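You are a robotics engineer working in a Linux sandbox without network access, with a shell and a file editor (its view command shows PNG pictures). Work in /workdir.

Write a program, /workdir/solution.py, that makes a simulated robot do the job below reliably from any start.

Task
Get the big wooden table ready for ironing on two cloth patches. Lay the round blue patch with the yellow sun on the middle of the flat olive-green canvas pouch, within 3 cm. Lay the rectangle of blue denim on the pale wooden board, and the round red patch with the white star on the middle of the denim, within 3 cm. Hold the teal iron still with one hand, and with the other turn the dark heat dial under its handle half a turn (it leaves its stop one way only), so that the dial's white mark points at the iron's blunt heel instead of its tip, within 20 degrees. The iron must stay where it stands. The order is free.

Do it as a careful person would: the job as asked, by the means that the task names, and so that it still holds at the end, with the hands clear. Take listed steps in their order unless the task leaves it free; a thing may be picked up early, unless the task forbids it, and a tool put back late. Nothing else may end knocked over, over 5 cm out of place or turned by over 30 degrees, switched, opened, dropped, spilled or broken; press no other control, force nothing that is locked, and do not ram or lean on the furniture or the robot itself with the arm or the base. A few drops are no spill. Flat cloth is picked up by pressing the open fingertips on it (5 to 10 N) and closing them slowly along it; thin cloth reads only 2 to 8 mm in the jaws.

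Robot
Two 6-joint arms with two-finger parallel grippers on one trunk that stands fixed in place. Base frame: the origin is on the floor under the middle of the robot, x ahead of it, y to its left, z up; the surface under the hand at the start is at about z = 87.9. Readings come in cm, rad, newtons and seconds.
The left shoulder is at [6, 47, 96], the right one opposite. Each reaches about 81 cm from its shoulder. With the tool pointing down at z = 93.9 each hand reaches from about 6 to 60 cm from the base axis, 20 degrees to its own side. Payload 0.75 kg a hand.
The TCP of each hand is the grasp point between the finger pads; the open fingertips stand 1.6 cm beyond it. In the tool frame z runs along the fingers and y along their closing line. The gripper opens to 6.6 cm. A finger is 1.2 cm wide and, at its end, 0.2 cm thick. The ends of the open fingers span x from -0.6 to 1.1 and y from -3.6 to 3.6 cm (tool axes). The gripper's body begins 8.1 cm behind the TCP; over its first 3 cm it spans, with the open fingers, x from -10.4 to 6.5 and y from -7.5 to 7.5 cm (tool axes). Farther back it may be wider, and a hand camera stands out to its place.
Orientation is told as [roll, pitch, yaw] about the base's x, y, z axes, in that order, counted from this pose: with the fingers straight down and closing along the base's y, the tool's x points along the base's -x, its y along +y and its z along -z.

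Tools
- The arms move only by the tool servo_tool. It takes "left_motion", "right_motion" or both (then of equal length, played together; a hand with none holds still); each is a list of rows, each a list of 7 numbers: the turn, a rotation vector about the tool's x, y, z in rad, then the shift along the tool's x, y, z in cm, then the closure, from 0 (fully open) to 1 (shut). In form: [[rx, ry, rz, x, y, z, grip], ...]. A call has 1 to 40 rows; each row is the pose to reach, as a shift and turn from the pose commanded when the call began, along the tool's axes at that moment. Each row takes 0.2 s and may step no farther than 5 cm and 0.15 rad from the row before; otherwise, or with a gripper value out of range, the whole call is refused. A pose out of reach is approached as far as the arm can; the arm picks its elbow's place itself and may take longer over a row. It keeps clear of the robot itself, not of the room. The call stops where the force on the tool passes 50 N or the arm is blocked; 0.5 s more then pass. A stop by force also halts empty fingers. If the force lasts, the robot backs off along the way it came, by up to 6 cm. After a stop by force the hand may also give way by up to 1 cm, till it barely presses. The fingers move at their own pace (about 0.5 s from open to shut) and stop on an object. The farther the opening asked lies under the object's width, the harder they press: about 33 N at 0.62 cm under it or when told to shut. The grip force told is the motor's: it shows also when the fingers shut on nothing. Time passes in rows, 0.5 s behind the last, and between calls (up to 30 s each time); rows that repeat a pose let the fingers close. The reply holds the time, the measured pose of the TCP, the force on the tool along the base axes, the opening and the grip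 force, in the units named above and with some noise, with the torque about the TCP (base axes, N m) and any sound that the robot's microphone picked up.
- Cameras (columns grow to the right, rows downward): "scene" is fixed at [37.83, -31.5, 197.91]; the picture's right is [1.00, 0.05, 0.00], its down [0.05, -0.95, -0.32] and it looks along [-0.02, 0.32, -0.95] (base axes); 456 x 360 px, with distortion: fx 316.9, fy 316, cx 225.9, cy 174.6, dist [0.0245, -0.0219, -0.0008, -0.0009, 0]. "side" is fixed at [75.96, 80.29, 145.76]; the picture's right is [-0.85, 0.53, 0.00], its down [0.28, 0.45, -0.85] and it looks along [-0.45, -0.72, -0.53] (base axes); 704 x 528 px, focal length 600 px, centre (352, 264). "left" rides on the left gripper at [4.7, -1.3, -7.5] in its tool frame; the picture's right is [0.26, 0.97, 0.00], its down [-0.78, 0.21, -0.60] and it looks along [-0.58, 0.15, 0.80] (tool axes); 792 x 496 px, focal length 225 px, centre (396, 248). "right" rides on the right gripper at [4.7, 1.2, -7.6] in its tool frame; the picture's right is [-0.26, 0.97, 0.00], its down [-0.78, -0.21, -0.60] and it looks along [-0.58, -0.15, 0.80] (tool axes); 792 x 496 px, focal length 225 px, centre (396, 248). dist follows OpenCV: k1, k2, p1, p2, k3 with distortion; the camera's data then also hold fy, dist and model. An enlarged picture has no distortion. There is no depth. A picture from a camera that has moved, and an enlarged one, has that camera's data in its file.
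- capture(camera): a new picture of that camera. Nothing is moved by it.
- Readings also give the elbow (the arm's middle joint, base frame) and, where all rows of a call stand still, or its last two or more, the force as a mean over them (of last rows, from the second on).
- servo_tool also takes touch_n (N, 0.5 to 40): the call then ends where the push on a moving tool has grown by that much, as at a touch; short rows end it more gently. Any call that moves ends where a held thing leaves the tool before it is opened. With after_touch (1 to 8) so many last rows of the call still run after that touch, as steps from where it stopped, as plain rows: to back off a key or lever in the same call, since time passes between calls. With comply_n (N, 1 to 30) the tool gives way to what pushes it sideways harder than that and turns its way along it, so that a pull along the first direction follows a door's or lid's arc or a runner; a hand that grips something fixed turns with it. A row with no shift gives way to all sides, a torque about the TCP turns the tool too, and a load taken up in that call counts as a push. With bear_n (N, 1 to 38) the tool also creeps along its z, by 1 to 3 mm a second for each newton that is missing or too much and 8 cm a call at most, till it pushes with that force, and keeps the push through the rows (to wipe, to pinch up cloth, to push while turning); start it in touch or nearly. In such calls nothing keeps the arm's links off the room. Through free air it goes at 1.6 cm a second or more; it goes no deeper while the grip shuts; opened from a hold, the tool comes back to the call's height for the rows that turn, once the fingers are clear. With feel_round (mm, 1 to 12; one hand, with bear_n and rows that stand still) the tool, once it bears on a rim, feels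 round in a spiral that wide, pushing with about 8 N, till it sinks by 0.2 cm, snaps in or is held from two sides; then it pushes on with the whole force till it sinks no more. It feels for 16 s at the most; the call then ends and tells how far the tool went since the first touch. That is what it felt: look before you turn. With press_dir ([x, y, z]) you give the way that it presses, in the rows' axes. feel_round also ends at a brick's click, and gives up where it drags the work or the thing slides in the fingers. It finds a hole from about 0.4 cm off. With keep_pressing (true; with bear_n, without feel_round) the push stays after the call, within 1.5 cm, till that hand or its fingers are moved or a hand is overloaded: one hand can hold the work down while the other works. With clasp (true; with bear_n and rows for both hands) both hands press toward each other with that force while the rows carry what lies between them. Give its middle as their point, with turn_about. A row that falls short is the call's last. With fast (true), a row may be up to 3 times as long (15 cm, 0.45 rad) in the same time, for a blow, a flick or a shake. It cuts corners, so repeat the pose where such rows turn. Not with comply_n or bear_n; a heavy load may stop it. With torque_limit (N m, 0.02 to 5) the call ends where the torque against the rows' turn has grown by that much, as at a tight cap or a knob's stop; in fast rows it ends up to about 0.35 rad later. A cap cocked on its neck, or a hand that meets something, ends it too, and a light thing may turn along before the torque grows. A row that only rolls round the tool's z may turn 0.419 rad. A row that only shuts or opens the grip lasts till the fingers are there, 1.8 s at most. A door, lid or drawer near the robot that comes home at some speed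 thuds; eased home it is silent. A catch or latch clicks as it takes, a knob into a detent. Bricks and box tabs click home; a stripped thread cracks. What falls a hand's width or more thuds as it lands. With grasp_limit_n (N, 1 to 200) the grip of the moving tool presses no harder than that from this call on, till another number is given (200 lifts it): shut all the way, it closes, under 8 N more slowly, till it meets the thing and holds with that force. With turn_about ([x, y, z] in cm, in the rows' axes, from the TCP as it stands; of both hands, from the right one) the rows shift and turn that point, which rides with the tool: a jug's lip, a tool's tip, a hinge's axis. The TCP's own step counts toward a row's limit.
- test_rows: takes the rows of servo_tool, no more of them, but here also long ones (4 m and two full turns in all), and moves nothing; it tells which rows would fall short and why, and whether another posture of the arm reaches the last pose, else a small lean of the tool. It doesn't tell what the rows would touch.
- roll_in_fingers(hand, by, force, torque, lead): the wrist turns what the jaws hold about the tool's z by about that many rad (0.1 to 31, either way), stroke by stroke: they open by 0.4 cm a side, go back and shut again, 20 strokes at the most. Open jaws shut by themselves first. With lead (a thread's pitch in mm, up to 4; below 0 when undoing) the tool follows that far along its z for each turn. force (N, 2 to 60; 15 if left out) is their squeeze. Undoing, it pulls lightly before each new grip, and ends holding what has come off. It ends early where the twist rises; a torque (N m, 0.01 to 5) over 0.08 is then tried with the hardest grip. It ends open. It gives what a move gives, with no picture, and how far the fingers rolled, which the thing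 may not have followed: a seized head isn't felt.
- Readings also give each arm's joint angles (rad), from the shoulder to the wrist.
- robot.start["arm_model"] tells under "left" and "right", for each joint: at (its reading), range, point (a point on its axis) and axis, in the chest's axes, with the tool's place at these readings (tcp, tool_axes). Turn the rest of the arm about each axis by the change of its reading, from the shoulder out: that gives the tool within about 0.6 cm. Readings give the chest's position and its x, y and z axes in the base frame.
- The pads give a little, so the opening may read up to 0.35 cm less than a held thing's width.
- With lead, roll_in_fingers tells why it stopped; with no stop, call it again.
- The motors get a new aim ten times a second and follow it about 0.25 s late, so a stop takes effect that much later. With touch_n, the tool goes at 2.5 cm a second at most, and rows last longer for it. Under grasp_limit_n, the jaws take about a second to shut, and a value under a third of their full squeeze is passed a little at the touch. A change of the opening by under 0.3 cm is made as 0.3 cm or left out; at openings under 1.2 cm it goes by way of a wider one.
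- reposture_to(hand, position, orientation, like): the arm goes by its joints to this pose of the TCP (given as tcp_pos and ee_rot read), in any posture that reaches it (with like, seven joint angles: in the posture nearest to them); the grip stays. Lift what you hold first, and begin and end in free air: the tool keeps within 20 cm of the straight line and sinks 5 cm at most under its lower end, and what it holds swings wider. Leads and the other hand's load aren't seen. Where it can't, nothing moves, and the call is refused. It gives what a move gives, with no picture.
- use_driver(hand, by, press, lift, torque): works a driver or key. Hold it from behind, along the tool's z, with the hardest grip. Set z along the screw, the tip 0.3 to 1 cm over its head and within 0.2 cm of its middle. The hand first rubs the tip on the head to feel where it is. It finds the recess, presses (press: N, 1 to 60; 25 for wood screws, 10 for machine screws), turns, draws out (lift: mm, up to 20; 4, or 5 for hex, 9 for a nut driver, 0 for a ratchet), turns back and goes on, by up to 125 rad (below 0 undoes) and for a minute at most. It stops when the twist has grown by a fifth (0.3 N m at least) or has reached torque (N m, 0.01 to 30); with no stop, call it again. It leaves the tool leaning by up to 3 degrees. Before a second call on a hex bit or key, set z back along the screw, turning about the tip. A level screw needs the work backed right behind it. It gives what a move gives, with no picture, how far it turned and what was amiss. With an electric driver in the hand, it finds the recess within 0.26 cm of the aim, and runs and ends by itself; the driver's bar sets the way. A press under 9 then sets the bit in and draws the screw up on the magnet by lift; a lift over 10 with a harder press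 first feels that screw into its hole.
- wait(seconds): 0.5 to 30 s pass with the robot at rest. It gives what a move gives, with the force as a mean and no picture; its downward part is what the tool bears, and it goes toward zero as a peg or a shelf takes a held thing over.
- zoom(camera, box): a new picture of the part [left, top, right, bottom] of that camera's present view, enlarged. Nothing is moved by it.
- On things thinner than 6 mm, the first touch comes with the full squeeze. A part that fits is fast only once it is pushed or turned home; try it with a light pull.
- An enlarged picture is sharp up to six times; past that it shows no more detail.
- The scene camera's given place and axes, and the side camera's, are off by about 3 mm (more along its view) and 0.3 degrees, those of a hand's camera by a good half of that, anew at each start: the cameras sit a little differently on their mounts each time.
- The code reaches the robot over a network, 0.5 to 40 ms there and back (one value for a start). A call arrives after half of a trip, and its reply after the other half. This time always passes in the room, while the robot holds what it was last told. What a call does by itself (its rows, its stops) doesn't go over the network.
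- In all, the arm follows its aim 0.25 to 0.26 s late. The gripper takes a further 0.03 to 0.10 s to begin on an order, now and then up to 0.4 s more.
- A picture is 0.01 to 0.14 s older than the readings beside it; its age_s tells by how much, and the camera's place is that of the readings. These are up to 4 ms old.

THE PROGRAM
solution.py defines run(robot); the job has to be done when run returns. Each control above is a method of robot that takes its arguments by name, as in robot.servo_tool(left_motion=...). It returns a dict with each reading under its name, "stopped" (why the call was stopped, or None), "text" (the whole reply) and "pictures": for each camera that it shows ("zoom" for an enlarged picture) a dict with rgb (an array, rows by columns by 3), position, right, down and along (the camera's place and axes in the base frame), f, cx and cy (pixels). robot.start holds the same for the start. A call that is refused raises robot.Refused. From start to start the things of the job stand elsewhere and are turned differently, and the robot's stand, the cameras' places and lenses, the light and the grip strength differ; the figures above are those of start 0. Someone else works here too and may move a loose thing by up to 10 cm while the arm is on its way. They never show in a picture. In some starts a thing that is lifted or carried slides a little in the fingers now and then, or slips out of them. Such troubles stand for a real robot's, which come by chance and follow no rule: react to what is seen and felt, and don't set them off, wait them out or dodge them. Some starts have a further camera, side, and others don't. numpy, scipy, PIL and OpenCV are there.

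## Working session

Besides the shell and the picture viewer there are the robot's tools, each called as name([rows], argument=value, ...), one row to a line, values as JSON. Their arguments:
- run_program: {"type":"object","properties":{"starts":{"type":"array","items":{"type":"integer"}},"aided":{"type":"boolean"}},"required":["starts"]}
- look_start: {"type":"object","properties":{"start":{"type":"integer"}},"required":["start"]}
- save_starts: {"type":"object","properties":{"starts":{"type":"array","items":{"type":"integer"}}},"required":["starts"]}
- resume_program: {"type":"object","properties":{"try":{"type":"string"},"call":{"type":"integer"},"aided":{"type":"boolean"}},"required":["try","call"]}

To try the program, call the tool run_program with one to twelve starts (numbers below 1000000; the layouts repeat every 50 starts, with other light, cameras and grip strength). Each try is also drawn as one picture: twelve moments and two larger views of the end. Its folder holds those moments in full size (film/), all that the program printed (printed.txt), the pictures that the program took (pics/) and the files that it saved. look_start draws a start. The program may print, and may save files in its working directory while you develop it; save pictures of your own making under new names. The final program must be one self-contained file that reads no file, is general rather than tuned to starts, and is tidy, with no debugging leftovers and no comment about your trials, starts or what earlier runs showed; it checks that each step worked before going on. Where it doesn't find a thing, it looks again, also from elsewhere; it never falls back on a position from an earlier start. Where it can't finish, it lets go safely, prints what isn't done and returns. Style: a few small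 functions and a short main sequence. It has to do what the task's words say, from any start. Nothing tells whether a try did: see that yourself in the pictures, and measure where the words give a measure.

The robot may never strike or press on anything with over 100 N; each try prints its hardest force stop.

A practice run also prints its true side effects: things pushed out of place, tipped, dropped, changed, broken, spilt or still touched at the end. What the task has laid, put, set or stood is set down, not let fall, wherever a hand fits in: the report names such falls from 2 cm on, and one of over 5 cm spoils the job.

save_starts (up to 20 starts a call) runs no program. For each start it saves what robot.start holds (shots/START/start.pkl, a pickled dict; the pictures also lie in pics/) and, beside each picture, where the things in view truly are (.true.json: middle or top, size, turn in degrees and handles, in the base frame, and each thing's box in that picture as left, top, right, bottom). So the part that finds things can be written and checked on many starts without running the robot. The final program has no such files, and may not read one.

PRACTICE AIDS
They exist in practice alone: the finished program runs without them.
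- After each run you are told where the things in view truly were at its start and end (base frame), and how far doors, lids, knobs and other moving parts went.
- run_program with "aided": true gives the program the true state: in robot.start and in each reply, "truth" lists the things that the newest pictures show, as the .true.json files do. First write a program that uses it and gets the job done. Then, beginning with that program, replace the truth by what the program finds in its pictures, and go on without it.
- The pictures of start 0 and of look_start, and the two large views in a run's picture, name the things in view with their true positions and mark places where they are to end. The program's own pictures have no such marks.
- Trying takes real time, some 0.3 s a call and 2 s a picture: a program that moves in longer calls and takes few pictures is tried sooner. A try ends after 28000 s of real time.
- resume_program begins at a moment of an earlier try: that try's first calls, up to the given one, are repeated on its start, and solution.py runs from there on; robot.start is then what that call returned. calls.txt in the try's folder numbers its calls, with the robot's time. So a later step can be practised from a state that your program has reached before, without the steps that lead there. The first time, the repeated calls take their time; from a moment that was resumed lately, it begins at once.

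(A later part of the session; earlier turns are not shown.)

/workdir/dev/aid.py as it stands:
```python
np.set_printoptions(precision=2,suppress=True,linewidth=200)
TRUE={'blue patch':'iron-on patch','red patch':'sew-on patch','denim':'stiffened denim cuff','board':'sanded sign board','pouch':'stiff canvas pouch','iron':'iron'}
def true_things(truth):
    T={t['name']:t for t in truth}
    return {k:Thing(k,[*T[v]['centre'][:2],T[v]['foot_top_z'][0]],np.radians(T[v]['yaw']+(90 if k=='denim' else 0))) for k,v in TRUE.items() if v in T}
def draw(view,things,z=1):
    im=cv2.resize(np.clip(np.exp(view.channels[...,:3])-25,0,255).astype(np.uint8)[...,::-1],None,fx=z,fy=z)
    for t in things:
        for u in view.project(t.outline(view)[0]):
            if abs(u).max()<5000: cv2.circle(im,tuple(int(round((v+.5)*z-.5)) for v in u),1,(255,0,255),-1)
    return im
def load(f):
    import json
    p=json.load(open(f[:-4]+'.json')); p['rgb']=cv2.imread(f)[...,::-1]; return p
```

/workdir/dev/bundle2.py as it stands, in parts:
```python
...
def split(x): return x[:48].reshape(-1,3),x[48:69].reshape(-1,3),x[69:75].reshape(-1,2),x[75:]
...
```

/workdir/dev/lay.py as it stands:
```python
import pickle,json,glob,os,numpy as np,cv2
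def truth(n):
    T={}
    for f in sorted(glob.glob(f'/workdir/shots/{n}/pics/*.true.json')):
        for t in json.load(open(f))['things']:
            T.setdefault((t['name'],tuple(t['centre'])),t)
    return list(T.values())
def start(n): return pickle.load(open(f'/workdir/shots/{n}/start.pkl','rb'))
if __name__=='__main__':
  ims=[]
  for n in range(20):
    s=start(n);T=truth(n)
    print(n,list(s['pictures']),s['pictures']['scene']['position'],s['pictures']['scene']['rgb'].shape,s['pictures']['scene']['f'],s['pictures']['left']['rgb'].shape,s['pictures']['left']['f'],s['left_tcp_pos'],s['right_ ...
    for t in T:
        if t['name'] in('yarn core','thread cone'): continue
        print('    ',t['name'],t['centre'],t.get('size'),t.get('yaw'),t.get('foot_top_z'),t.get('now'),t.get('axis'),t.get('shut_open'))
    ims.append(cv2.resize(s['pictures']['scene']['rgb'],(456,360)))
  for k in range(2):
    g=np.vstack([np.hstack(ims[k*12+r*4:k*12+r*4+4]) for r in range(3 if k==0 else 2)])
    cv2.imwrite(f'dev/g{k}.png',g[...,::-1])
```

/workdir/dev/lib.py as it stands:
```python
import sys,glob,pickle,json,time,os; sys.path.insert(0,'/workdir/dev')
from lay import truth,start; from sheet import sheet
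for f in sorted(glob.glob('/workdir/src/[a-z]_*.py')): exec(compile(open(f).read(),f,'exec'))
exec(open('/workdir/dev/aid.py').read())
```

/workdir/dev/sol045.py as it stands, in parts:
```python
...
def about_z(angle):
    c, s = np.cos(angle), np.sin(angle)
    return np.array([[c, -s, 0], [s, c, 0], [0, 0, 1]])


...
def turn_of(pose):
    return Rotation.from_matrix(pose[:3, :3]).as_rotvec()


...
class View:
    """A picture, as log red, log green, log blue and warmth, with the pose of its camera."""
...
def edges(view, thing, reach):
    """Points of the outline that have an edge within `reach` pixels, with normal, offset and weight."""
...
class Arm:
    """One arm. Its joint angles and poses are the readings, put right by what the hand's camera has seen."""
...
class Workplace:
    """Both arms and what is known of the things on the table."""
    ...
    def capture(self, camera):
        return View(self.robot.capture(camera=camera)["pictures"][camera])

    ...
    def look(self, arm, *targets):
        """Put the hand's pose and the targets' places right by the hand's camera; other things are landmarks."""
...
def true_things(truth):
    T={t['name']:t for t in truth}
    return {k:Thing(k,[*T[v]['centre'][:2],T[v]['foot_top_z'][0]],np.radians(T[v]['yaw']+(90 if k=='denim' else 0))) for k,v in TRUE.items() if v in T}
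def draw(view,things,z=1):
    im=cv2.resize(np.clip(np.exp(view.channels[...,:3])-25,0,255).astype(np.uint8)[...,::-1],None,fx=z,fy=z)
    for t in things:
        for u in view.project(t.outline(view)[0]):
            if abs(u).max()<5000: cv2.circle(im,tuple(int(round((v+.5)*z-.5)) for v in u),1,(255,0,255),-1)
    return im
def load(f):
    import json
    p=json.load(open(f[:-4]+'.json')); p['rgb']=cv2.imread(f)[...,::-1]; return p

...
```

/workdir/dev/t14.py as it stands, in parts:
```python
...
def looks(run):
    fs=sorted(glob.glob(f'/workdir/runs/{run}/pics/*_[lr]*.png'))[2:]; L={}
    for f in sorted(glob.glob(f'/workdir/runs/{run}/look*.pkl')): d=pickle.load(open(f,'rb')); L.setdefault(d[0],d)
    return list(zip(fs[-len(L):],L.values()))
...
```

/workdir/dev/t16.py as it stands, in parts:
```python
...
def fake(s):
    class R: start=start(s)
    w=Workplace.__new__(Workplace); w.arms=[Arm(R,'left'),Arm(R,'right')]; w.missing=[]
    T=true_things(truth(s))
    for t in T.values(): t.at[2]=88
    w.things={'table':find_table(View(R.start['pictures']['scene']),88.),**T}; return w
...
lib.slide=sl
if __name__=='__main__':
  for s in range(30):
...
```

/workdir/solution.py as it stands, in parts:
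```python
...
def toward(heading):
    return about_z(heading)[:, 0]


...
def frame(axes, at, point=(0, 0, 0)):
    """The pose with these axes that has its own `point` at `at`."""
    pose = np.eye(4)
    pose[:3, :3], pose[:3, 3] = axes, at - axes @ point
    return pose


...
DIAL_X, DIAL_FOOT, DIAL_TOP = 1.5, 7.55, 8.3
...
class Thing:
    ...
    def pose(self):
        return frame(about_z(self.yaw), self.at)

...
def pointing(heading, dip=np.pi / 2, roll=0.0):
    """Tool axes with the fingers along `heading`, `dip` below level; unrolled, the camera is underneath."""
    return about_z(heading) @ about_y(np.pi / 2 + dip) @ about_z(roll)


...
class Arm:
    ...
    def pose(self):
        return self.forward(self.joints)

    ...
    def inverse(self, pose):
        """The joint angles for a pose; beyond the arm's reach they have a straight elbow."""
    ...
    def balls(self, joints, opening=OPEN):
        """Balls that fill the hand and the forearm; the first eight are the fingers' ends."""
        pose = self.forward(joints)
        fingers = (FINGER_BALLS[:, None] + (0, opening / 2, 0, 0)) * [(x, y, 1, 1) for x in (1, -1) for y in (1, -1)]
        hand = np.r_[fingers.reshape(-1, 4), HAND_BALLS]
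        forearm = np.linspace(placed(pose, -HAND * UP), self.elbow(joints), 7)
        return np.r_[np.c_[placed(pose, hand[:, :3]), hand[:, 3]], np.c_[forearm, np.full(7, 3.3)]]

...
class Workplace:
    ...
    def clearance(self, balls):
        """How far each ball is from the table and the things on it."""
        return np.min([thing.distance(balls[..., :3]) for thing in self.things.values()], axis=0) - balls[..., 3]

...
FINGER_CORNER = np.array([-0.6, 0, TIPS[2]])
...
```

View /workdir/dev/v.png

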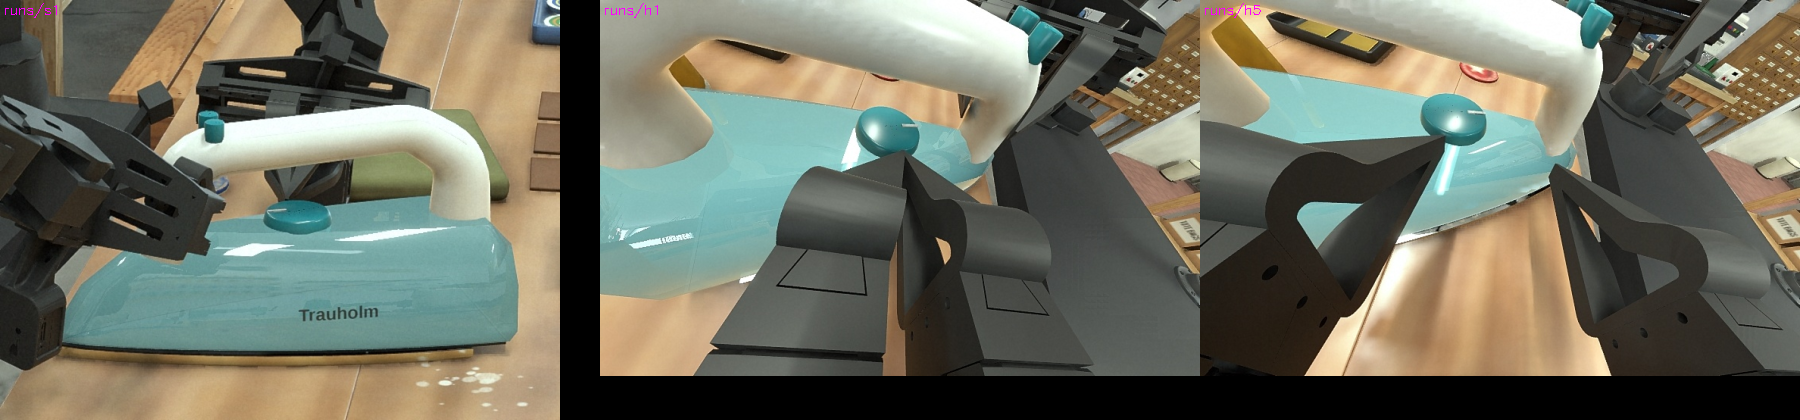

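```bash
cd /workdir && for r in runs/0[012]*; do grep -h -A3 "^def at_dial" $r/solution.py | grep -v '"""' | tr '\n' ' ' | sed "s|^|$(basename $r) |"; echo; done | grep def | sed 's/  */ /g' | uniq -f1 | cut -c1-330; for r in runs/045*; do echo $r; grep -A1 -e "play<follow<swing" $r/log.txt | grep -A1 "1\. *\]" | grep -v "^--" | awk '/err/{printf "%s%s%s%s ", $2,$3,$4,$5} /gap/{match($0,/gap [0-9.]*/); printf "%s ", substr($0,RSTART+4,RLENGTH-4)}'; echo; done; cat > dev/t17.py <<'E'
from t16 import *
import lib
w=fake(0); a=w.arms[0]; iron=w['iron']
for dip in (.34,.4,.47,.56):
  for d in (-.25,.1,.4,.7):
    o=[]
    for h in (65,75,90,105,115):
        h=np.radians(h); p=iron.pose@frame(pointing(h,dip,np.pi),np.array((DIAL_X,0,DIAL_FOOT+.3))+d*toward(h),FINGER_CORNER)
        o.append(w.clearance(a.balls(a.inverse(p),5)[8:28]).min())
    print(dip,d,np.round(o,2))
E
python3 dev/t17.py
```

```text
022_start10 def at_dial(iron, heading, height=0.0): return iron.pose @ frame(pointing(heading, DIAL_DIP, np.pi), (DIAL_X, 0, DIAL_FOOT + height), FINGER_CORNER) 
025_start16 def at_dial(iron, heading, dip, height=0.0): spot = (DIAL_X, 0, DIAL_FOOT + height) - 0.25 * toward(heading) return iron.pose @ frame(pointing(heading, dip, np.pi), spot, FINGER_CORNER) 
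runs/045_start1
4.04 [-0.10.30.6][ 4.05 [-0.0.20.4][ 4.05 [-0.10.20.3][ 4.05 [-0.2-0.0.] 4.04 [-0.2-0.1-0.1][ 4.05 [-0.1-0.10.] 
runs/045_start16
4.05 [-0.1-0.3-0.1][ 4.11 [0.1-0.1-0.1] 4.04 [-0.1-0.1-0.1][ 4.05 [-0.1-0.2-0.1][-2 4.09 [-0.-0.1-0.] 4.06 [0.-0.1-0. 
runs/045_start2
4.07 [-0.0.3-0.1][ 4.07 [-0.0.2-0.1][ 4.07 [-0.10.2-0.1][ 4.07 [-0.0.3-0.1][ 4.07 [-0.0.2-0.1][ 4.05 [-0.0.2-0.] 
runs/045_start27
0.0 4.03 [0.10.20.2][ 4.06 [0.3-0.0.5] 4.06 [0.4-0.0.6] 4.06 [0.4-0.10.9] 
runs/045_start29
4.03 [0.0.-0.1] 4.1 [-0.0.1-0.] 4.06 [0.10.0.] 4.03 [0.1-0.10.2] 4.08 [-0.10.2-0.1][ 4.03 [0.10.-0. 4.08 [-0.1-0.0.1][-1 4.08 [-0.10.0.] 
runs/045_start9
4.08 [-0.2-0.1-0.2][ 4.04 [-0.20.-0.3][-2 4.06 [-0.2-0.1-0.4][-2 4.09 [-0.2-0.2-0.1][ 4.02 [-0.3-0.10.] 4.06 [-0.1-0.10.] 
0.34 -0.25 [-0.2   0.75  0.83  0.54  0.55]
0.34 0.1 [-0.43  0.56  0.66  0.54  0.35]
0.34 0.4 [-0.63  0.36  0.52  0.54  0.19]
0.34 0.7 [-0.78  0.13  0.51  0.54  0.02]
0.4 -0.25 [-0.39  0.54  0.98  0.74  0.25]
0.4 0.1 [-0.62  0.35  0.81  0.74  0.04]
0.4 0.4 [-0.82  0.12  0.71  0.53 -0.12]
0.4 0.7 [-0.95 -0.12  0.64  0.29 -0.29]
0.47 -0.25 [-0.62  0.3   1.07  0.71 -0.1 ]
0.47 0.1 [-0.85  0.07  0.77  0.42 -0.31]
0.47 0.4 [-1.03 -0.22  0.57  0.17 -0.48]
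0.47 0.7 [-1.21 -0.48  0.4  -0.08 -0.62]
0.56 -0.25 [-0.96 -0.02  0.74  0.23 -0.56]
0.56 0.1 [-1.25 -0.35  0.44 -0.06 -0.76]
0.56 0.4 [-1.48 -0.64  0.26 -0.31 -0.92]
0.56 0.7 [-1.64 -0.92  0.07 -0.55 -1.  ]
```

```bash
cd /workdir && ls runs/045_start27/pics | grep -e left.png -e right.png | head -12 | tr '\n' ' '; python3 - <<'E'
import glob,pickle
print([pickle.load(open(f,'rb'))[0] for f in sorted(glob.glob('runs/045_start27/look*.pkl'))][:10])
for r in sorted(glob.glob('runs/04[5]*')+glob.glob('runs/026*')):
    n=len({pickle.load(open(f,'rb'))[0] for f in glob.glob(r+'/look*.pkl')}); print(r,n,len([f for f in glob.glob(r+'/pics/*_[lr]*.png') if '/000_' not in f]))
E
```

```text
000_left.png 000_right.png 017_right.png 021_right.png 025_right.png 036_left.png 038_left.png 041_left.png 043_left.png 047_left.png 080_right.png 083_right.png [14, 18, 21, 29, 31, 33, 35, 38, 64, 66]
runs/026_start0 44 44
runs/026_start16 68 68
runs/026_start27 51 51
runs/026_start3 76 76
runs/045_start1 41 41
runs/045_start16 41 41
runs/045_start2 40 40
runs/045_start27 76 76
runs/045_start29 47 47
runs/045_start9 65 65
```

```bash
cd /workdir && cat > dev/rp.py <<'E'
# replay the hand looks of aided runs: rp.py RUN...
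from lib import *
import lib
from multiprocessing import Pool
def mount(side):
    st=start(0)
    class R: start=st
    return inv(Arm(R,side).read_pose)@View(st['pictures'][side]).pose
def seq(run):
    fs=sorted([f for f in glob.glob(f'/workdir/runs/{run}/pics/*_[lr]*.png') if '/000_' not in f],key=lambda f:int(os.path.basename(f).split('_')[0])); L={}
    for f in sorted(glob.glob(f'/workdir/runs/{run}/look*.pkl')): d=pickle.load(open(f,'rb')); L.setdefault(d[0],(f[-7:-4],d))
    return zip(fs,L.values())
class A(Arm):
    joints=property(lambda s:s.q+s.offsets); read_pose=property(lambda s:s.raw)
def one(run):
    class R: start=None
    w=Workplace.__new__(Workplace); w.arms=[A(R,'left'),A(R,'right')]; w.missing=[]; out=[]; off=None
    for f,(k,(c,p0,T,pl,p,TR)) in seq(run):
        side=f.split('_')[-1][:-4]; a=w.arms[side=='right']; v=View(load(f)); a.raw=v.pose@inv(mount(side)); a.q=Arm(R,side).inverse(a.raw)
        true=true_things(TR.values()); T=[(Table if t[0]=='table' else Thing)(*t) for t in T]
        if off is None:
            X=np.array([[*true[t.name].at[:2],1] for t in T if t.name in true]); off=np.linalg.lstsq(X,np.array([t.at[:2] for t in T if t.name in true]),rcond=None)[0]
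        for t in T:
            if t.name in true:
                t.at[:2]=np.r_[true[t.name].at[:2],1]@off
                if 'patch' not in t.name: t.yaw=true[t.name].yaw
        w.things={t.name:t for t in T}; w.capture=lambda cam:v; t=T[0]; at,yaw=t.at.copy(),t.yaw; before=inv(t.pose)@a.pose
        try: v=w.look(a,*T[:int(sum(x==1 for x in pl))]); ok=1
        except Moved: ok=0
        u=copy.copy(t); edges(v,u,4); d=inv(before)@inv(frame(about_z(t.yaw if 'patch' not in t.name else yaw),t.at))@a.pose
        out.append((run,k,side[0],t.name,ok,u.match,norm(t.at-at),np.degrees(abs(t.yaw-yaw))*('patch' not in t.name),norm(d[:3,3]),np.degrees(norm(turn_of(d))),abs(a.offsets).max()))
        if not ok or u.match<.55 or out[-1][6]>.8: cv2.imwrite(f'/tmp/rp_{run}_{k}.jpg',draw(v,T))
    return out
if __name__=='__main__':
    os.system('rm -f /tmp/rp_*'); t0=time.time(); O=sum(Pool(2).map(one,sys.argv[1:],1),[]); E=np.array([o[4:] for o in O])
    print(len(O),'looks',round(2*(time.time()-t0)/len(O),2),'s; failed',int((E[:,0]==0).sum()))
    for i,n in enumerate('match shift yaw tcp turn offs'.split()): print(n,np.percentile(E[:,i+1],[0,2,10,50,90,98,100]).round(2))
    for o in [o for o in O if not o[4] or o[5]<.55 or o[6]>.8][:int(os.environ.get('N',20))]: print(*[round(x,2) if isinstance(x,float) else x for x in o])
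E
export OMP_NUM_THREADS=1; N=0 python3 dev/rp.py 045_start{27,9,1,2,16,29}
```

```text
310 looks 0.93 s; failed 8
match [0.06 0.17 0.68 0.79 0.99 1.   1.  ]
shift [0.   0.   0.02 0.17 0.44 0.69 1.81]
yaw [0.   0.   0.   0.18 0.83 1.98 4.76]
tcp [0.   0.   0.08 0.26 0.71 1.66 3.62]
turn [0.   0.   0.16 0.62 1.93 4.25 8.55]
offs [0.02 0.02 0.04 0.06 0.09 0.1  0.11]
```

```bash
cd /workdir && wc -l src/*.py && cat src/a_*.py src/b_*.py
```

```text
  212 src/a_geometry.py
  212 src/b_vision.py
  178 src/c_arm.py
  169 src/d_work.py
   64 src/e_patch.py
  139 src/f_denim.py
   25 src/f_nudge.py
  113 src/g_dial.py
   56 src/h_main.py
 1168 total
"""Lay out two patches and a piece of denim for ironing, and turn the iron's heat dial.

Lengths are in cm, angles in rad, and poses are 4 x 4 matrices in the base frame.
"""
import copy
import itertools

import cv2
import numpy as np
from numpy.linalg import inv, norm
from scipy.spatial import ConvexHull
from scipy.spatial.transform import Rotation


class Setback(Exception):
    """A step did not go as it should and has to be started again."""


class Moved(Setback):
    """A thing is not where it was last seen."""


# ---------------------------------------------------------------- geometry

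UP = np.array([0.0, 0.0, 1.0])


def about_y(angle):
    c, s = np.cos(angle), np.sin(angle)
    return np.array([[c, 0, s], [0, 1, 0], [-s, 0, c]])


def about_z(angle):
    c, s = np.cos(angle), np.sin(angle)
    return np.array([[c, -s, 0], [s, c, 0], [0, 0, 1]])


def toward(heading):
    return about_z(heading)[:, 0]


def heading_of(vector):
    return np.arctan2(vector[1], vector[0])


def wrapped(angle, period=2 * np.pi):
    return (angle + period / 2) % period - period / 2


def frame(axes, at, point=(0, 0, 0)):
    """The pose with these axes that has its own `point` at `at`."""
    pose = np.eye(4)
    pose[:3, :3], pose[:3, 3] = axes, at - axes @ point
    return pose


def shifted(pose, by):
    return frame(pose[:3, :3], pose[:3, 3] + by)


def placed(pose, points):
    return np.asarray(points) @ pose[:3, :3].T + pose[:3, 3]


def turn_of(pose):
    return Rotation.from_matrix(pose[:3, :3]).as_rotvec()


def way(start, end):
    """How far apart two poses are; a turn counts as the way that it makes the wrist go."""
    return max(norm((end - start)[:3, 3]), 18 * norm(turn_of(inv(start) @ end)))


def between(start, end, share, point=(0, 0, 0)):
    """A pose on the way between two others, on which their `point` goes straight."""
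    turn = Rotation.from_rotvec(share * turn_of(inv(start) @ end)).as_matrix()
    return frame(start[:3, :3] @ turn, placed(start + share * (end - start), point), point)


def eased(count):
    """Shares of a way that begins and ends slowly."""
    return (1 - np.cos(np.pi * np.arange(1, count + 1) / count)) / 2


# ---------------------------------------------------------------- the things

def ring(radius, z, x=0.0, y=0.0):
    return np.array([radius * toward(a) + (x, y, z) for a in np.arange(24) * np.pi / 12])


def ball(radius, z=0.0, x=0.0):
    return np.vstack([ring(radius * np.cos(a), z + radius * np.sin(a), x) for a in np.linspace(-1.5, 1.5, 9)])


def slab(length, width, *heights):
    return np.array(list(itertools.product((-length / 2, length / 2), (-width / 2, width / 2), heights)))


DIAL_X, DIAL_FOOT, DIAL_TOP = 1.5, 7.55, 8.3
HANDLE = np.array([(1.96, 6.3, -6.95), (1.74, 10.9, -5.8), (1.46, 12.6, -4.3),
                   (1.33, 13.3, 8.6), (1.65, 10.9, 11.6), (1.92, 7.6, 11.9)])  # radius, z, x


def iron_parts():
    """The iron's convex parts with their colours; its x runs from the tip to the heel."""
    half = np.array([(-13.8, 0, 1.5), (-12.1, 1.25, 0.75), (-6.7, 3.15, 0.75), (-1.6, 4.35, 0.55), (4, 5.4, 0.8),
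                     (9, 5.7, 0.55), (14.1, 5.5, 1.45), (-12, 0, 4.5), (-8, 2.1, 4), (-2, 3.7, 4.55),
                     (14, 5.15, 4.85), (-8, 0, 7.5), (0.4, 1.7, 7.6), (2.2, 3.25, 6.85), (13.55, 4.1, 7.1)])
    knots = [ring(*HANDLE[0]), *(ball(*knot) for knot in HANDLE[1:-1]), ring(*HANDLE[-1])]
    parts = [("teal", [half, half * (1, -1, 1)]),
             ("dark", [ring(2.03, DIAL_FOOT, DIAL_X), ring(1.93, DIAL_TOP - 0.1, DIAL_X)])]
    parts += [("white", pair) for pair in zip(knots, knots[1:])]
    parts += [("dark", [ring(0.55, 13.7, -4, y), ring(0.55, 14.5, -4, y)]) for y in (-0.83, 0.83)]
    return [(colour, np.vstack(points)) for colour, points in parts]


PATCH_RADIUS, DENIM_SIZE = 3.6, np.array([11.0, 8.5])
DISC = np.vstack([ring(PATCH_RADIUS - 0.1, 0.03), ring(PATCH_RADIUS, 0.15), ring(PATCH_RADIUS - 0.1, 0.3)])
SHAPES = {
    "iron": iron_parts(),
    "pouch": [("olive", np.vstack([ball(0.8) + corner for corner in slab(15.4, 10.4, 0.8, 1.2)]))],
    "board": [("pale", slab(24, 14, 1.95, 2))],
    "denim": [("blue", slab(*DENIM_SIZE, 0, 0.3))],
    "blue patch": [("blue", DISC)],
    "red patch": [("red", DISC)],
}
HULLS = {name: [ConvexHull(points).equations for _, points in parts] for name, parts in SHAPES.items()}
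FOOTPRINTS = {name: ConvexHull(parts[0][1][:, :2]) for name, parts in SHAPES.items()}

# Mixes of a view's channels in which each colour stands out from what lies round it.
TINTS = {"blue": (-1, 0, 1, 0), "red": (1, -1, 0, 0), "olive": (-1.6, 1.6, -0.6, 0), "pale": (-1.6, 3, -1.1, 0),
         "teal": (-1.6, 1.6, 0, 0), "white": (0.7, -0.3, 0.9, 0), "dark": (-1, 0.4, 0, 0), "wood": (0, 0, 0, 1)}


def outside(planes, points):
    """How far the points lie outside a convex hull, given by its planes."""
    return (points @ planes[:, :-1].T + planes[:, -1]).max(-1)


class Thing:
    """Something of known shape, with the middle of its foot `at` and its length along `yaw`."""

    def __init__(self, name, at, yaw):
        self.name, self.at, self.yaw = name, np.array(at, float), yaw
        self.match = self.seen = 0.0

    @property
    def pose(self):
        return frame(about_z(self.yaw), self.at)

    @property
    def corners(self):
        return placed(self.pose, SHAPES[self.name][0][1])

    @property
    def top(self):
        return np.r_[self.at[:2], self.corners[:, 2].max()]

    def beyond_rim(self, points):
        """How far the points lie outside it, seen from above."""
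        return outside(FOOTPRINTS[self.name].equations, placed(inv(self.pose), points)[..., :2])

    def extents(self, heading):
        """How far from its middle its rim and its farthest corner lie along a heading."""
        footprint, along = FOOTPRINTS[self.name], toward(heading - self.yaw)[:2]
        return 1 / max(footprint.equations[:, :2] @ along / -footprint.equations[:, 2]), max(footprint.points @ along)

    def distance(self, points):
        return np.min([outside(hull, placed(inv(self.pose), points)) for hull in HULLS[self.name]], axis=0)

    def outline(self, view):
        """Points on its outline in a view, with their outward normals in the picture and their tints."""
        parts = [(colour, placed(self.pose, corners)) for colour, corners in SHAPES[self.name]]
        hulls = [ConvexHull(view.project(corners), qhull_options="QJ") for _, corners in parts]
        found = []
        for i, ((colour, corners), hull) in enumerate(zip(parts, hulls)):
            loop = np.r_[hull.vertices, hull.vertices[0]]
            sides = np.diff(hull.points[loop], axis=0)
            lengths = np.clip(norm(sides, axis=1), 1e-9, 600)
            marks = np.arange(0, lengths.sum(), 4)
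            k, share = np.divmod(np.interp(marks, np.r_[0, lengths.cumsum()], np.arange(len(loop))), 1)
            k = np.minimum(k.astype(int), len(sides) - 1)
            first, second = corners[loop[k]], corners[loop[k + 1]]
            points = first + share[:, None] * (second - first)
            normals = sides[k, ::-1] * (1, -1) / (norm(sides[k], axis=1, keepdims=True) + 1e-9)
            keep = np.minimum(view.depth(first), view.depth(second)) > 1
            for j, (other_colour, _) in enumerate(parts):
                if j > i or (j < i and other_colour == colour):
                    keep &= outside(hulls[j].equations, view.project(points) + normals) > 0
            found.append((points[keep], normals[keep], np.tile(TINTS[colour], (keep.sum(), 1))))
        return [np.vstack(column) for column in zip(*found)]


class Table(Thing):
    """The table top: `at` lies on its near edge and `yaw` points across it."""

    def beyond_rim(self, points):
        return (self.at - points) @ toward(self.yaw)

    def distance(self, points):
        return np.maximum(points[..., 2] - self.at[2], self.beyond_rim(points))

    def outline(self, view):
        points = placed(self.pose, [(0, y, 0) for y in np.arange(-55, 55, 0.7)])
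        points = points[view.depth(points) > 3]
        along, inward = (view.project(points + toward(self.yaw + a) / 10) - view.project(points)
                         for a in (np.pi / 2, 0))
        normals = along[:, ::-1] * (1, -1) / norm(along, axis=1, keepdims=True)
        normals *= -np.sign((normals * inward).sum(1, keepdims=True))
        return points, normals, np.tile(TINTS["wood"], (len(points), 1))


# ---------------------------------------------------------------- seeing

CELL = 0.35
GRID = np.dstack(np.meshgrid(np.arange(10, 82, CELL), np.arange(-70, 76, CELL), indexing="ij"))
CONTRASTS = {"iron": 0.4, "pouch": 0.3, "board": 0.15, "denim": 0.4, "blue patch": 0.3, "red patch": 0.2}


class View:
    """A picture, as log red, log green, log blue and warmth, with the pose of its camera."""

    def __init__(self, picture):
        axes = np.array([picture["right"], picture["down"], picture["along"]]).T
        self.pose = frame(axes, np.array(picture["position"]))
        self.focal = np.array([picture["f"], picture.get("fy", picture["f"])])
        self.centre = np.array([picture["cx"], picture["cy"]]) - 0.5
        rgb = picture["rgb"]
        self.size = np.array(rgb.shape[1::-1])
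        if "dist" in picture:
            lens = np.r_[np.c_[np.diag(self.focal), self.centre], [[0, 0, 1]]]
            rgb = cv2.undistort(rgb, lens, np.array(picture["dist"], float))
        rgb = cv2.GaussianBlur(np.float32(rgb), (0, 0), 0.7)
        self.channels = np.dstack([np.log(rgb + 25), rgb @ np.float32([1.25, 0, -1]) / 200])
        top = rgb.max(2)
        self.hidden = np.float32((top < 85) & (top - rgb.min(2) < 10 + 0.2 * top))  # by the black robot

    def depth(self, points):
        return (points - self.pose[:3, 3]) @ self.pose[:3, 2]

    def project(self, points):
        local = placed(inv(self.pose), points)
        return local[..., :2] / np.maximum(local[..., 2:], 0.5) * self.focal + self.centre

    def colour(self, pixels):
        return cv2.remap(self.channels, np.float32(pixels), None, cv2.INTER_LINEAR, borderMode=cv2.BORDER_REPLICATE)

    def shows(self, pixels):
        """Whether the pixels lie in the picture and are not hidden."""
        return cv2.remap(self.hidden, np.float32(pixels), None, cv2.INTER_LINEAR, borderValue=1) < 0.3

    def without(self, bodies):
        """The same view, in which what these convex bodies cover counts as hidden."""
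        view = copy.copy(self)
        view.hidden = self.hidden.copy()
        for corners in bodies:
            cv2.fillConvexPoly(view.hidden, cv2.convexHull(np.int32(self.project(corners).round())), 1)
        return view

    def box_round(self, points):
        """The part of the picture that holds the points, or None where they lie outside it."""
        pixels = self.project(points)
        low, high = np.clip([pixels.min(0), pixels.max(0)], 0, self.size).astype(int)
        return [*low.tolist(), *high.tolist()] if min(high - low) >= 16 else None


def edges(view, thing, reach):
    """Points of the outline that have an edge within `reach` pixels, with normal, offset and weight."""
    points, normals, tints = thing.outline(view)
    thing.match = thing.seen = 0.0
    if not len(points):
        return points, normals, np.zeros(0), np.zeros(0)
    steps, spacing = np.linspace(-1.4 * reach, 1.4 * reach, 29, retstep=True)
    pixels = view.project(points)[:, None] + steps[:, None] * normals[:, None]
    along = normals[:, None, ::-1] * (1, -1)
    shade = np.mean([(view.colour(pixels + k * along) * tints[:, None]).sum(2) for k in (-1.3, 0, 1.3)], axis=0)
    window = np.ones((1, 9), np.uint8)
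    if isinstance(thing, Table):  # the robot's own stand may lie right behind the table's edge
        window[:, 2:] = 0
    seen = cv2.erode(np.uint8(view.shows(pixels)), window)
    drop = cv2.filter2D(shade, -1, np.array([[1, 2, 3, 3, 0, -3, -3, -2, -1]]) / 9)
    k = (drop * seen)[:, 4:-4].argmax(1) + 4
    before, peak, after = (drop[np.arange(len(k)), k + d] for d in (-1, 0, 1))
    offsets = steps[k] + spacing * np.clip((before - after) / (2 * (before - 2 * peak + after) - 1e-9), -1, 1)
    seen = seen[:, 14] > 0
    good = seen & (peak >= np.maximum(before, after)) & (peak > 0.03)
    thing.seen = seen.mean()
    near = abs(offsets) < np.maximum(reach / 2, 0.13 * view.focal[0] / view.depth(points))
    thing.match = (good & near).sum() / max(seen.sum(), 1)
    return points[good], normals[good], offsets[good], np.minimum(peak[good] / 0.12, 1)


def fit(view, things, reaches, plays, camera_play=(1e-6, 1e-6), nudge=np.zeros(6)):
    """Move the things and the camera, each within its play, till the outlines lie on the picture's edges.

    The camera begins `nudge` plays off its place. Returns a score for how much of the outlines has found an edge.
    """
    def move(step):
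        view.pose = frame(Rotation.from_rotvec(step[3:6]).as_matrix() @ view.pose[:3, :3], view.pose[:3, 3] + step[:3])
        for thing, (x, y, yaw) in zip(things, step[6:].reshape(-1, 3)):
            thing.at, thing.yaw = thing.at + (x, y, 0), thing.yaw + yaw

    play = np.r_[np.repeat(camera_play, 3), np.outer(plays, (1, 1, 0.1)).ravel()]
    total = play * np.r_[nudge, np.zeros(3 * len(things))]
    move(total)
    for reach in reaches:
        axes, eye = view.pose[:3, :3], view.pose[:3, 3]
        equations = []
        for i, thing in enumerate(things):
            points, normals, offsets, weights = edges(view, thing, reach)
            local = (points - eye) @ axes
            gain = normals * view.focal / local[:, 2:]
            gain = np.c_[gain, -(gain * local[:, :2]).sum(1) / local[:, 2]] @ axes.T
            rows = np.zeros((len(points), len(play)))
            rows[:, :6] = -np.c_[gain, np.cross(points - eye, gain)]
            rows[:, 6 + 3 * i:9 + 3 * i] = np.c_[gain[:, :2], np.cross(points - thing.at, gain)[:, 2]]
            equations.append((rows, offsets, weights))
        rows, offsets, weights = (np.concatenate(column) for column in zip(*equations))
        step = np.zeros(len(play))
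        for scale in reach * np.array([2, 1, 0.5, 0.3, 0.3]):
            trust = weights / (1 + ((offsets - rows @ step) / scale) ** 2) ** 2 / (reach / 2) ** 2
            step = np.linalg.solve(rows.T * trust @ rows + np.diag(play ** -2),
                                   rows.T * trust @ offsets - total / play ** 2)
        total += step
        move(step)
    return trust.sum() - 0.1 * norm(total / play) ** 2


def fit_hand_view(view, things, plays):
    """The camera's pose and copies of the things, from the best of wide and narrow fits with different beginnings."""
    nudges = np.r_[np.zeros((3, 6)), 1.8 * np.eye(3, 6), -1.8 * np.eye(3, 6)]
    fits = []
    for nudge, skipped in itertools.zip_longest(nudges, (0, 4), fillvalue=2):
        camera, *copies = map(copy.copy, (view, *things))
        score = fit(camera, copies, (60, 45, 30, 20, 12, 7, 4, 4)[skipped:], plays, (0.8, 0.035), nudge)
        fits.append((score, camera.pose, copies))
    return max(fits, key=lambda found: found[0])[1:]


def fit_close_up(view, thing):
    """A copy of the thing, from the best of fits that begin at its place and round it."""
    reaches = view.focal[0] / view.depth(thing.at) * np.array([1.5, 1, 0.7, 0.55, 0.55])
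    copies = [Thing(thing.name, thing.at + by, thing.yaw) for by in (0, *ring(1.2, 0)[::4])]
    return max(copies, key=lambda found: fit(view, [found], reaches, [2]))


def from_above(view, colour, height):
    """The picture's tint on GRID at a height, and where it is seen."""
    pixels = view.project(np.dstack([GRID, np.full(GRID.shape[:2], height)]))
    return view.colour(pixels) @ np.float32(TINTS[colour]), np.float32(view.shows(pixels))


def stencils(name, yaw):
    """The cells just inside a thing's rim, and the cells that have another colour."""
    half = int((norm(SHAPES[name][0][1][:, :2], axis=1).max() + 2) / CELL)
    axis = np.arange(-half, half + 1) * CELL
    beyond = Thing(name, (0, 0, 0), yaw).beyond_rim(np.dstack(np.meshgrid(axis, axis, 0, indexing="ij")))
    inner, outer = beyond < 0, (beyond >= 0) & (beyond < 1.6)
    if name != "iron":
        inner &= beyond > -2.2
    if name.endswith("patch"):
        outer |= beyond < -2.6
    return np.float32(inner / inner.sum()), np.float32(outer / outer.sum())


def candidates(view, name, table_height, count=3):
    """The likeliest places of a thing in a view."""
    colour, corners = SHAPES[name][0]
    shade, seen = from_above(view, colour, table_height + corners[:, 2].mean())

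    def statistics(stencil):
        share, first, second = (cv2.filter2D(seen * shade ** k, -1, stencil, borderType=0) for k in range(3))
        share = np.maximum(share, 1e-3)
        return share, first / share, np.maximum(second / share - (first / share) ** 2, 0)

    def score(yaw):
        (seen_in, mean_in, spread_in), (seen_out, mean_out, spread_out) = map(statistics, stencils(name, yaw))
        step = mean_in - mean_out
        clearness = step / np.sqrt(step ** 2 + 2 * (spread_in + spread_out) + CONTRASTS[name] ** 2 / 4)
        return clearness * np.clip(np.minimum(seen_out + 0.2, seen_in) / 0.7, 0, 1)

    yaws = np.radians(np.arange(0, 360 if name == "iron" else 1 if name.endswith("patch") else 180, 7.5))
    scores, found = np.array([score(yaw) for yaw in yaws]), []
    for _ in range(count):
        k, i, j = np.unravel_index(scores.argmax(), scores.shape)
        found.append(Thing(name, (*GRID[i, j], table_height), yaws[k]))
        scores[:, norm(GRID - GRID[i, j], axis=2) < 6] = -1
    return found


def find_table(view, height):
    """The long straight line ahead of the robot at which the wood begins."""
    shade, _ = from_above(view, "wood", height)
    rise = np.clip(cv2.filter2D(shade, -1, np.array([[-1, -1, -1, 0, 1, 1, 1]]).T / 3), -0.3, 0.6)
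    columns = np.flatnonzero(abs(GRID[0, :, 1]) < 55)

    def strength(line):
        row, yaw = line
        rows = np.round(row - np.tan(yaw) * GRID[0, columns, 1] / CELL).astype(int)
        return rise[np.clip(rows, 0, len(rise) - 1), columns].mean()

    row, yaw = max(itertools.product(range(len(rise) // 2), np.arange(-0.3, 0.3, 0.005)), key=strength)
    table = Table("table", (GRID[row, 0, 0], 0, height), yaw)
    fit(view, [table], (4, 3, 3), [1])
    return table


def mark_turn(view, iron, expected):
    """How far the dial's mark is turned clockwise from the iron's tip, or None where glare hides it."""
    turns = np.radians(np.arange(-16, 290, 2))
    dial = placed(iron.pose, (DIAL_X, 0, DIAL_TOP + 0.1))

    def along_mark(aside):
        bar = np.linspace((0.9, aside, 0), (1.55, aside, 0), 9)
        return view.colour(view.project(np.array([dial + bar @ about_z(iron.yaw + np.pi - t).T for t in turns])))

    def ridge(width):
        left, right = ((along_mark(0) - along_mark(aside))[..., 0] for aside in (width, -width))
        return np.percentile(np.minimum(left, right), 30, axis=1)

    strength = np.maximum(ridge(0.2), ridge(0.3)) / (1 + (turns - expected) ** 2)
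    return turns[strength.argmax()] if strength.max() > 0.18 else None
```

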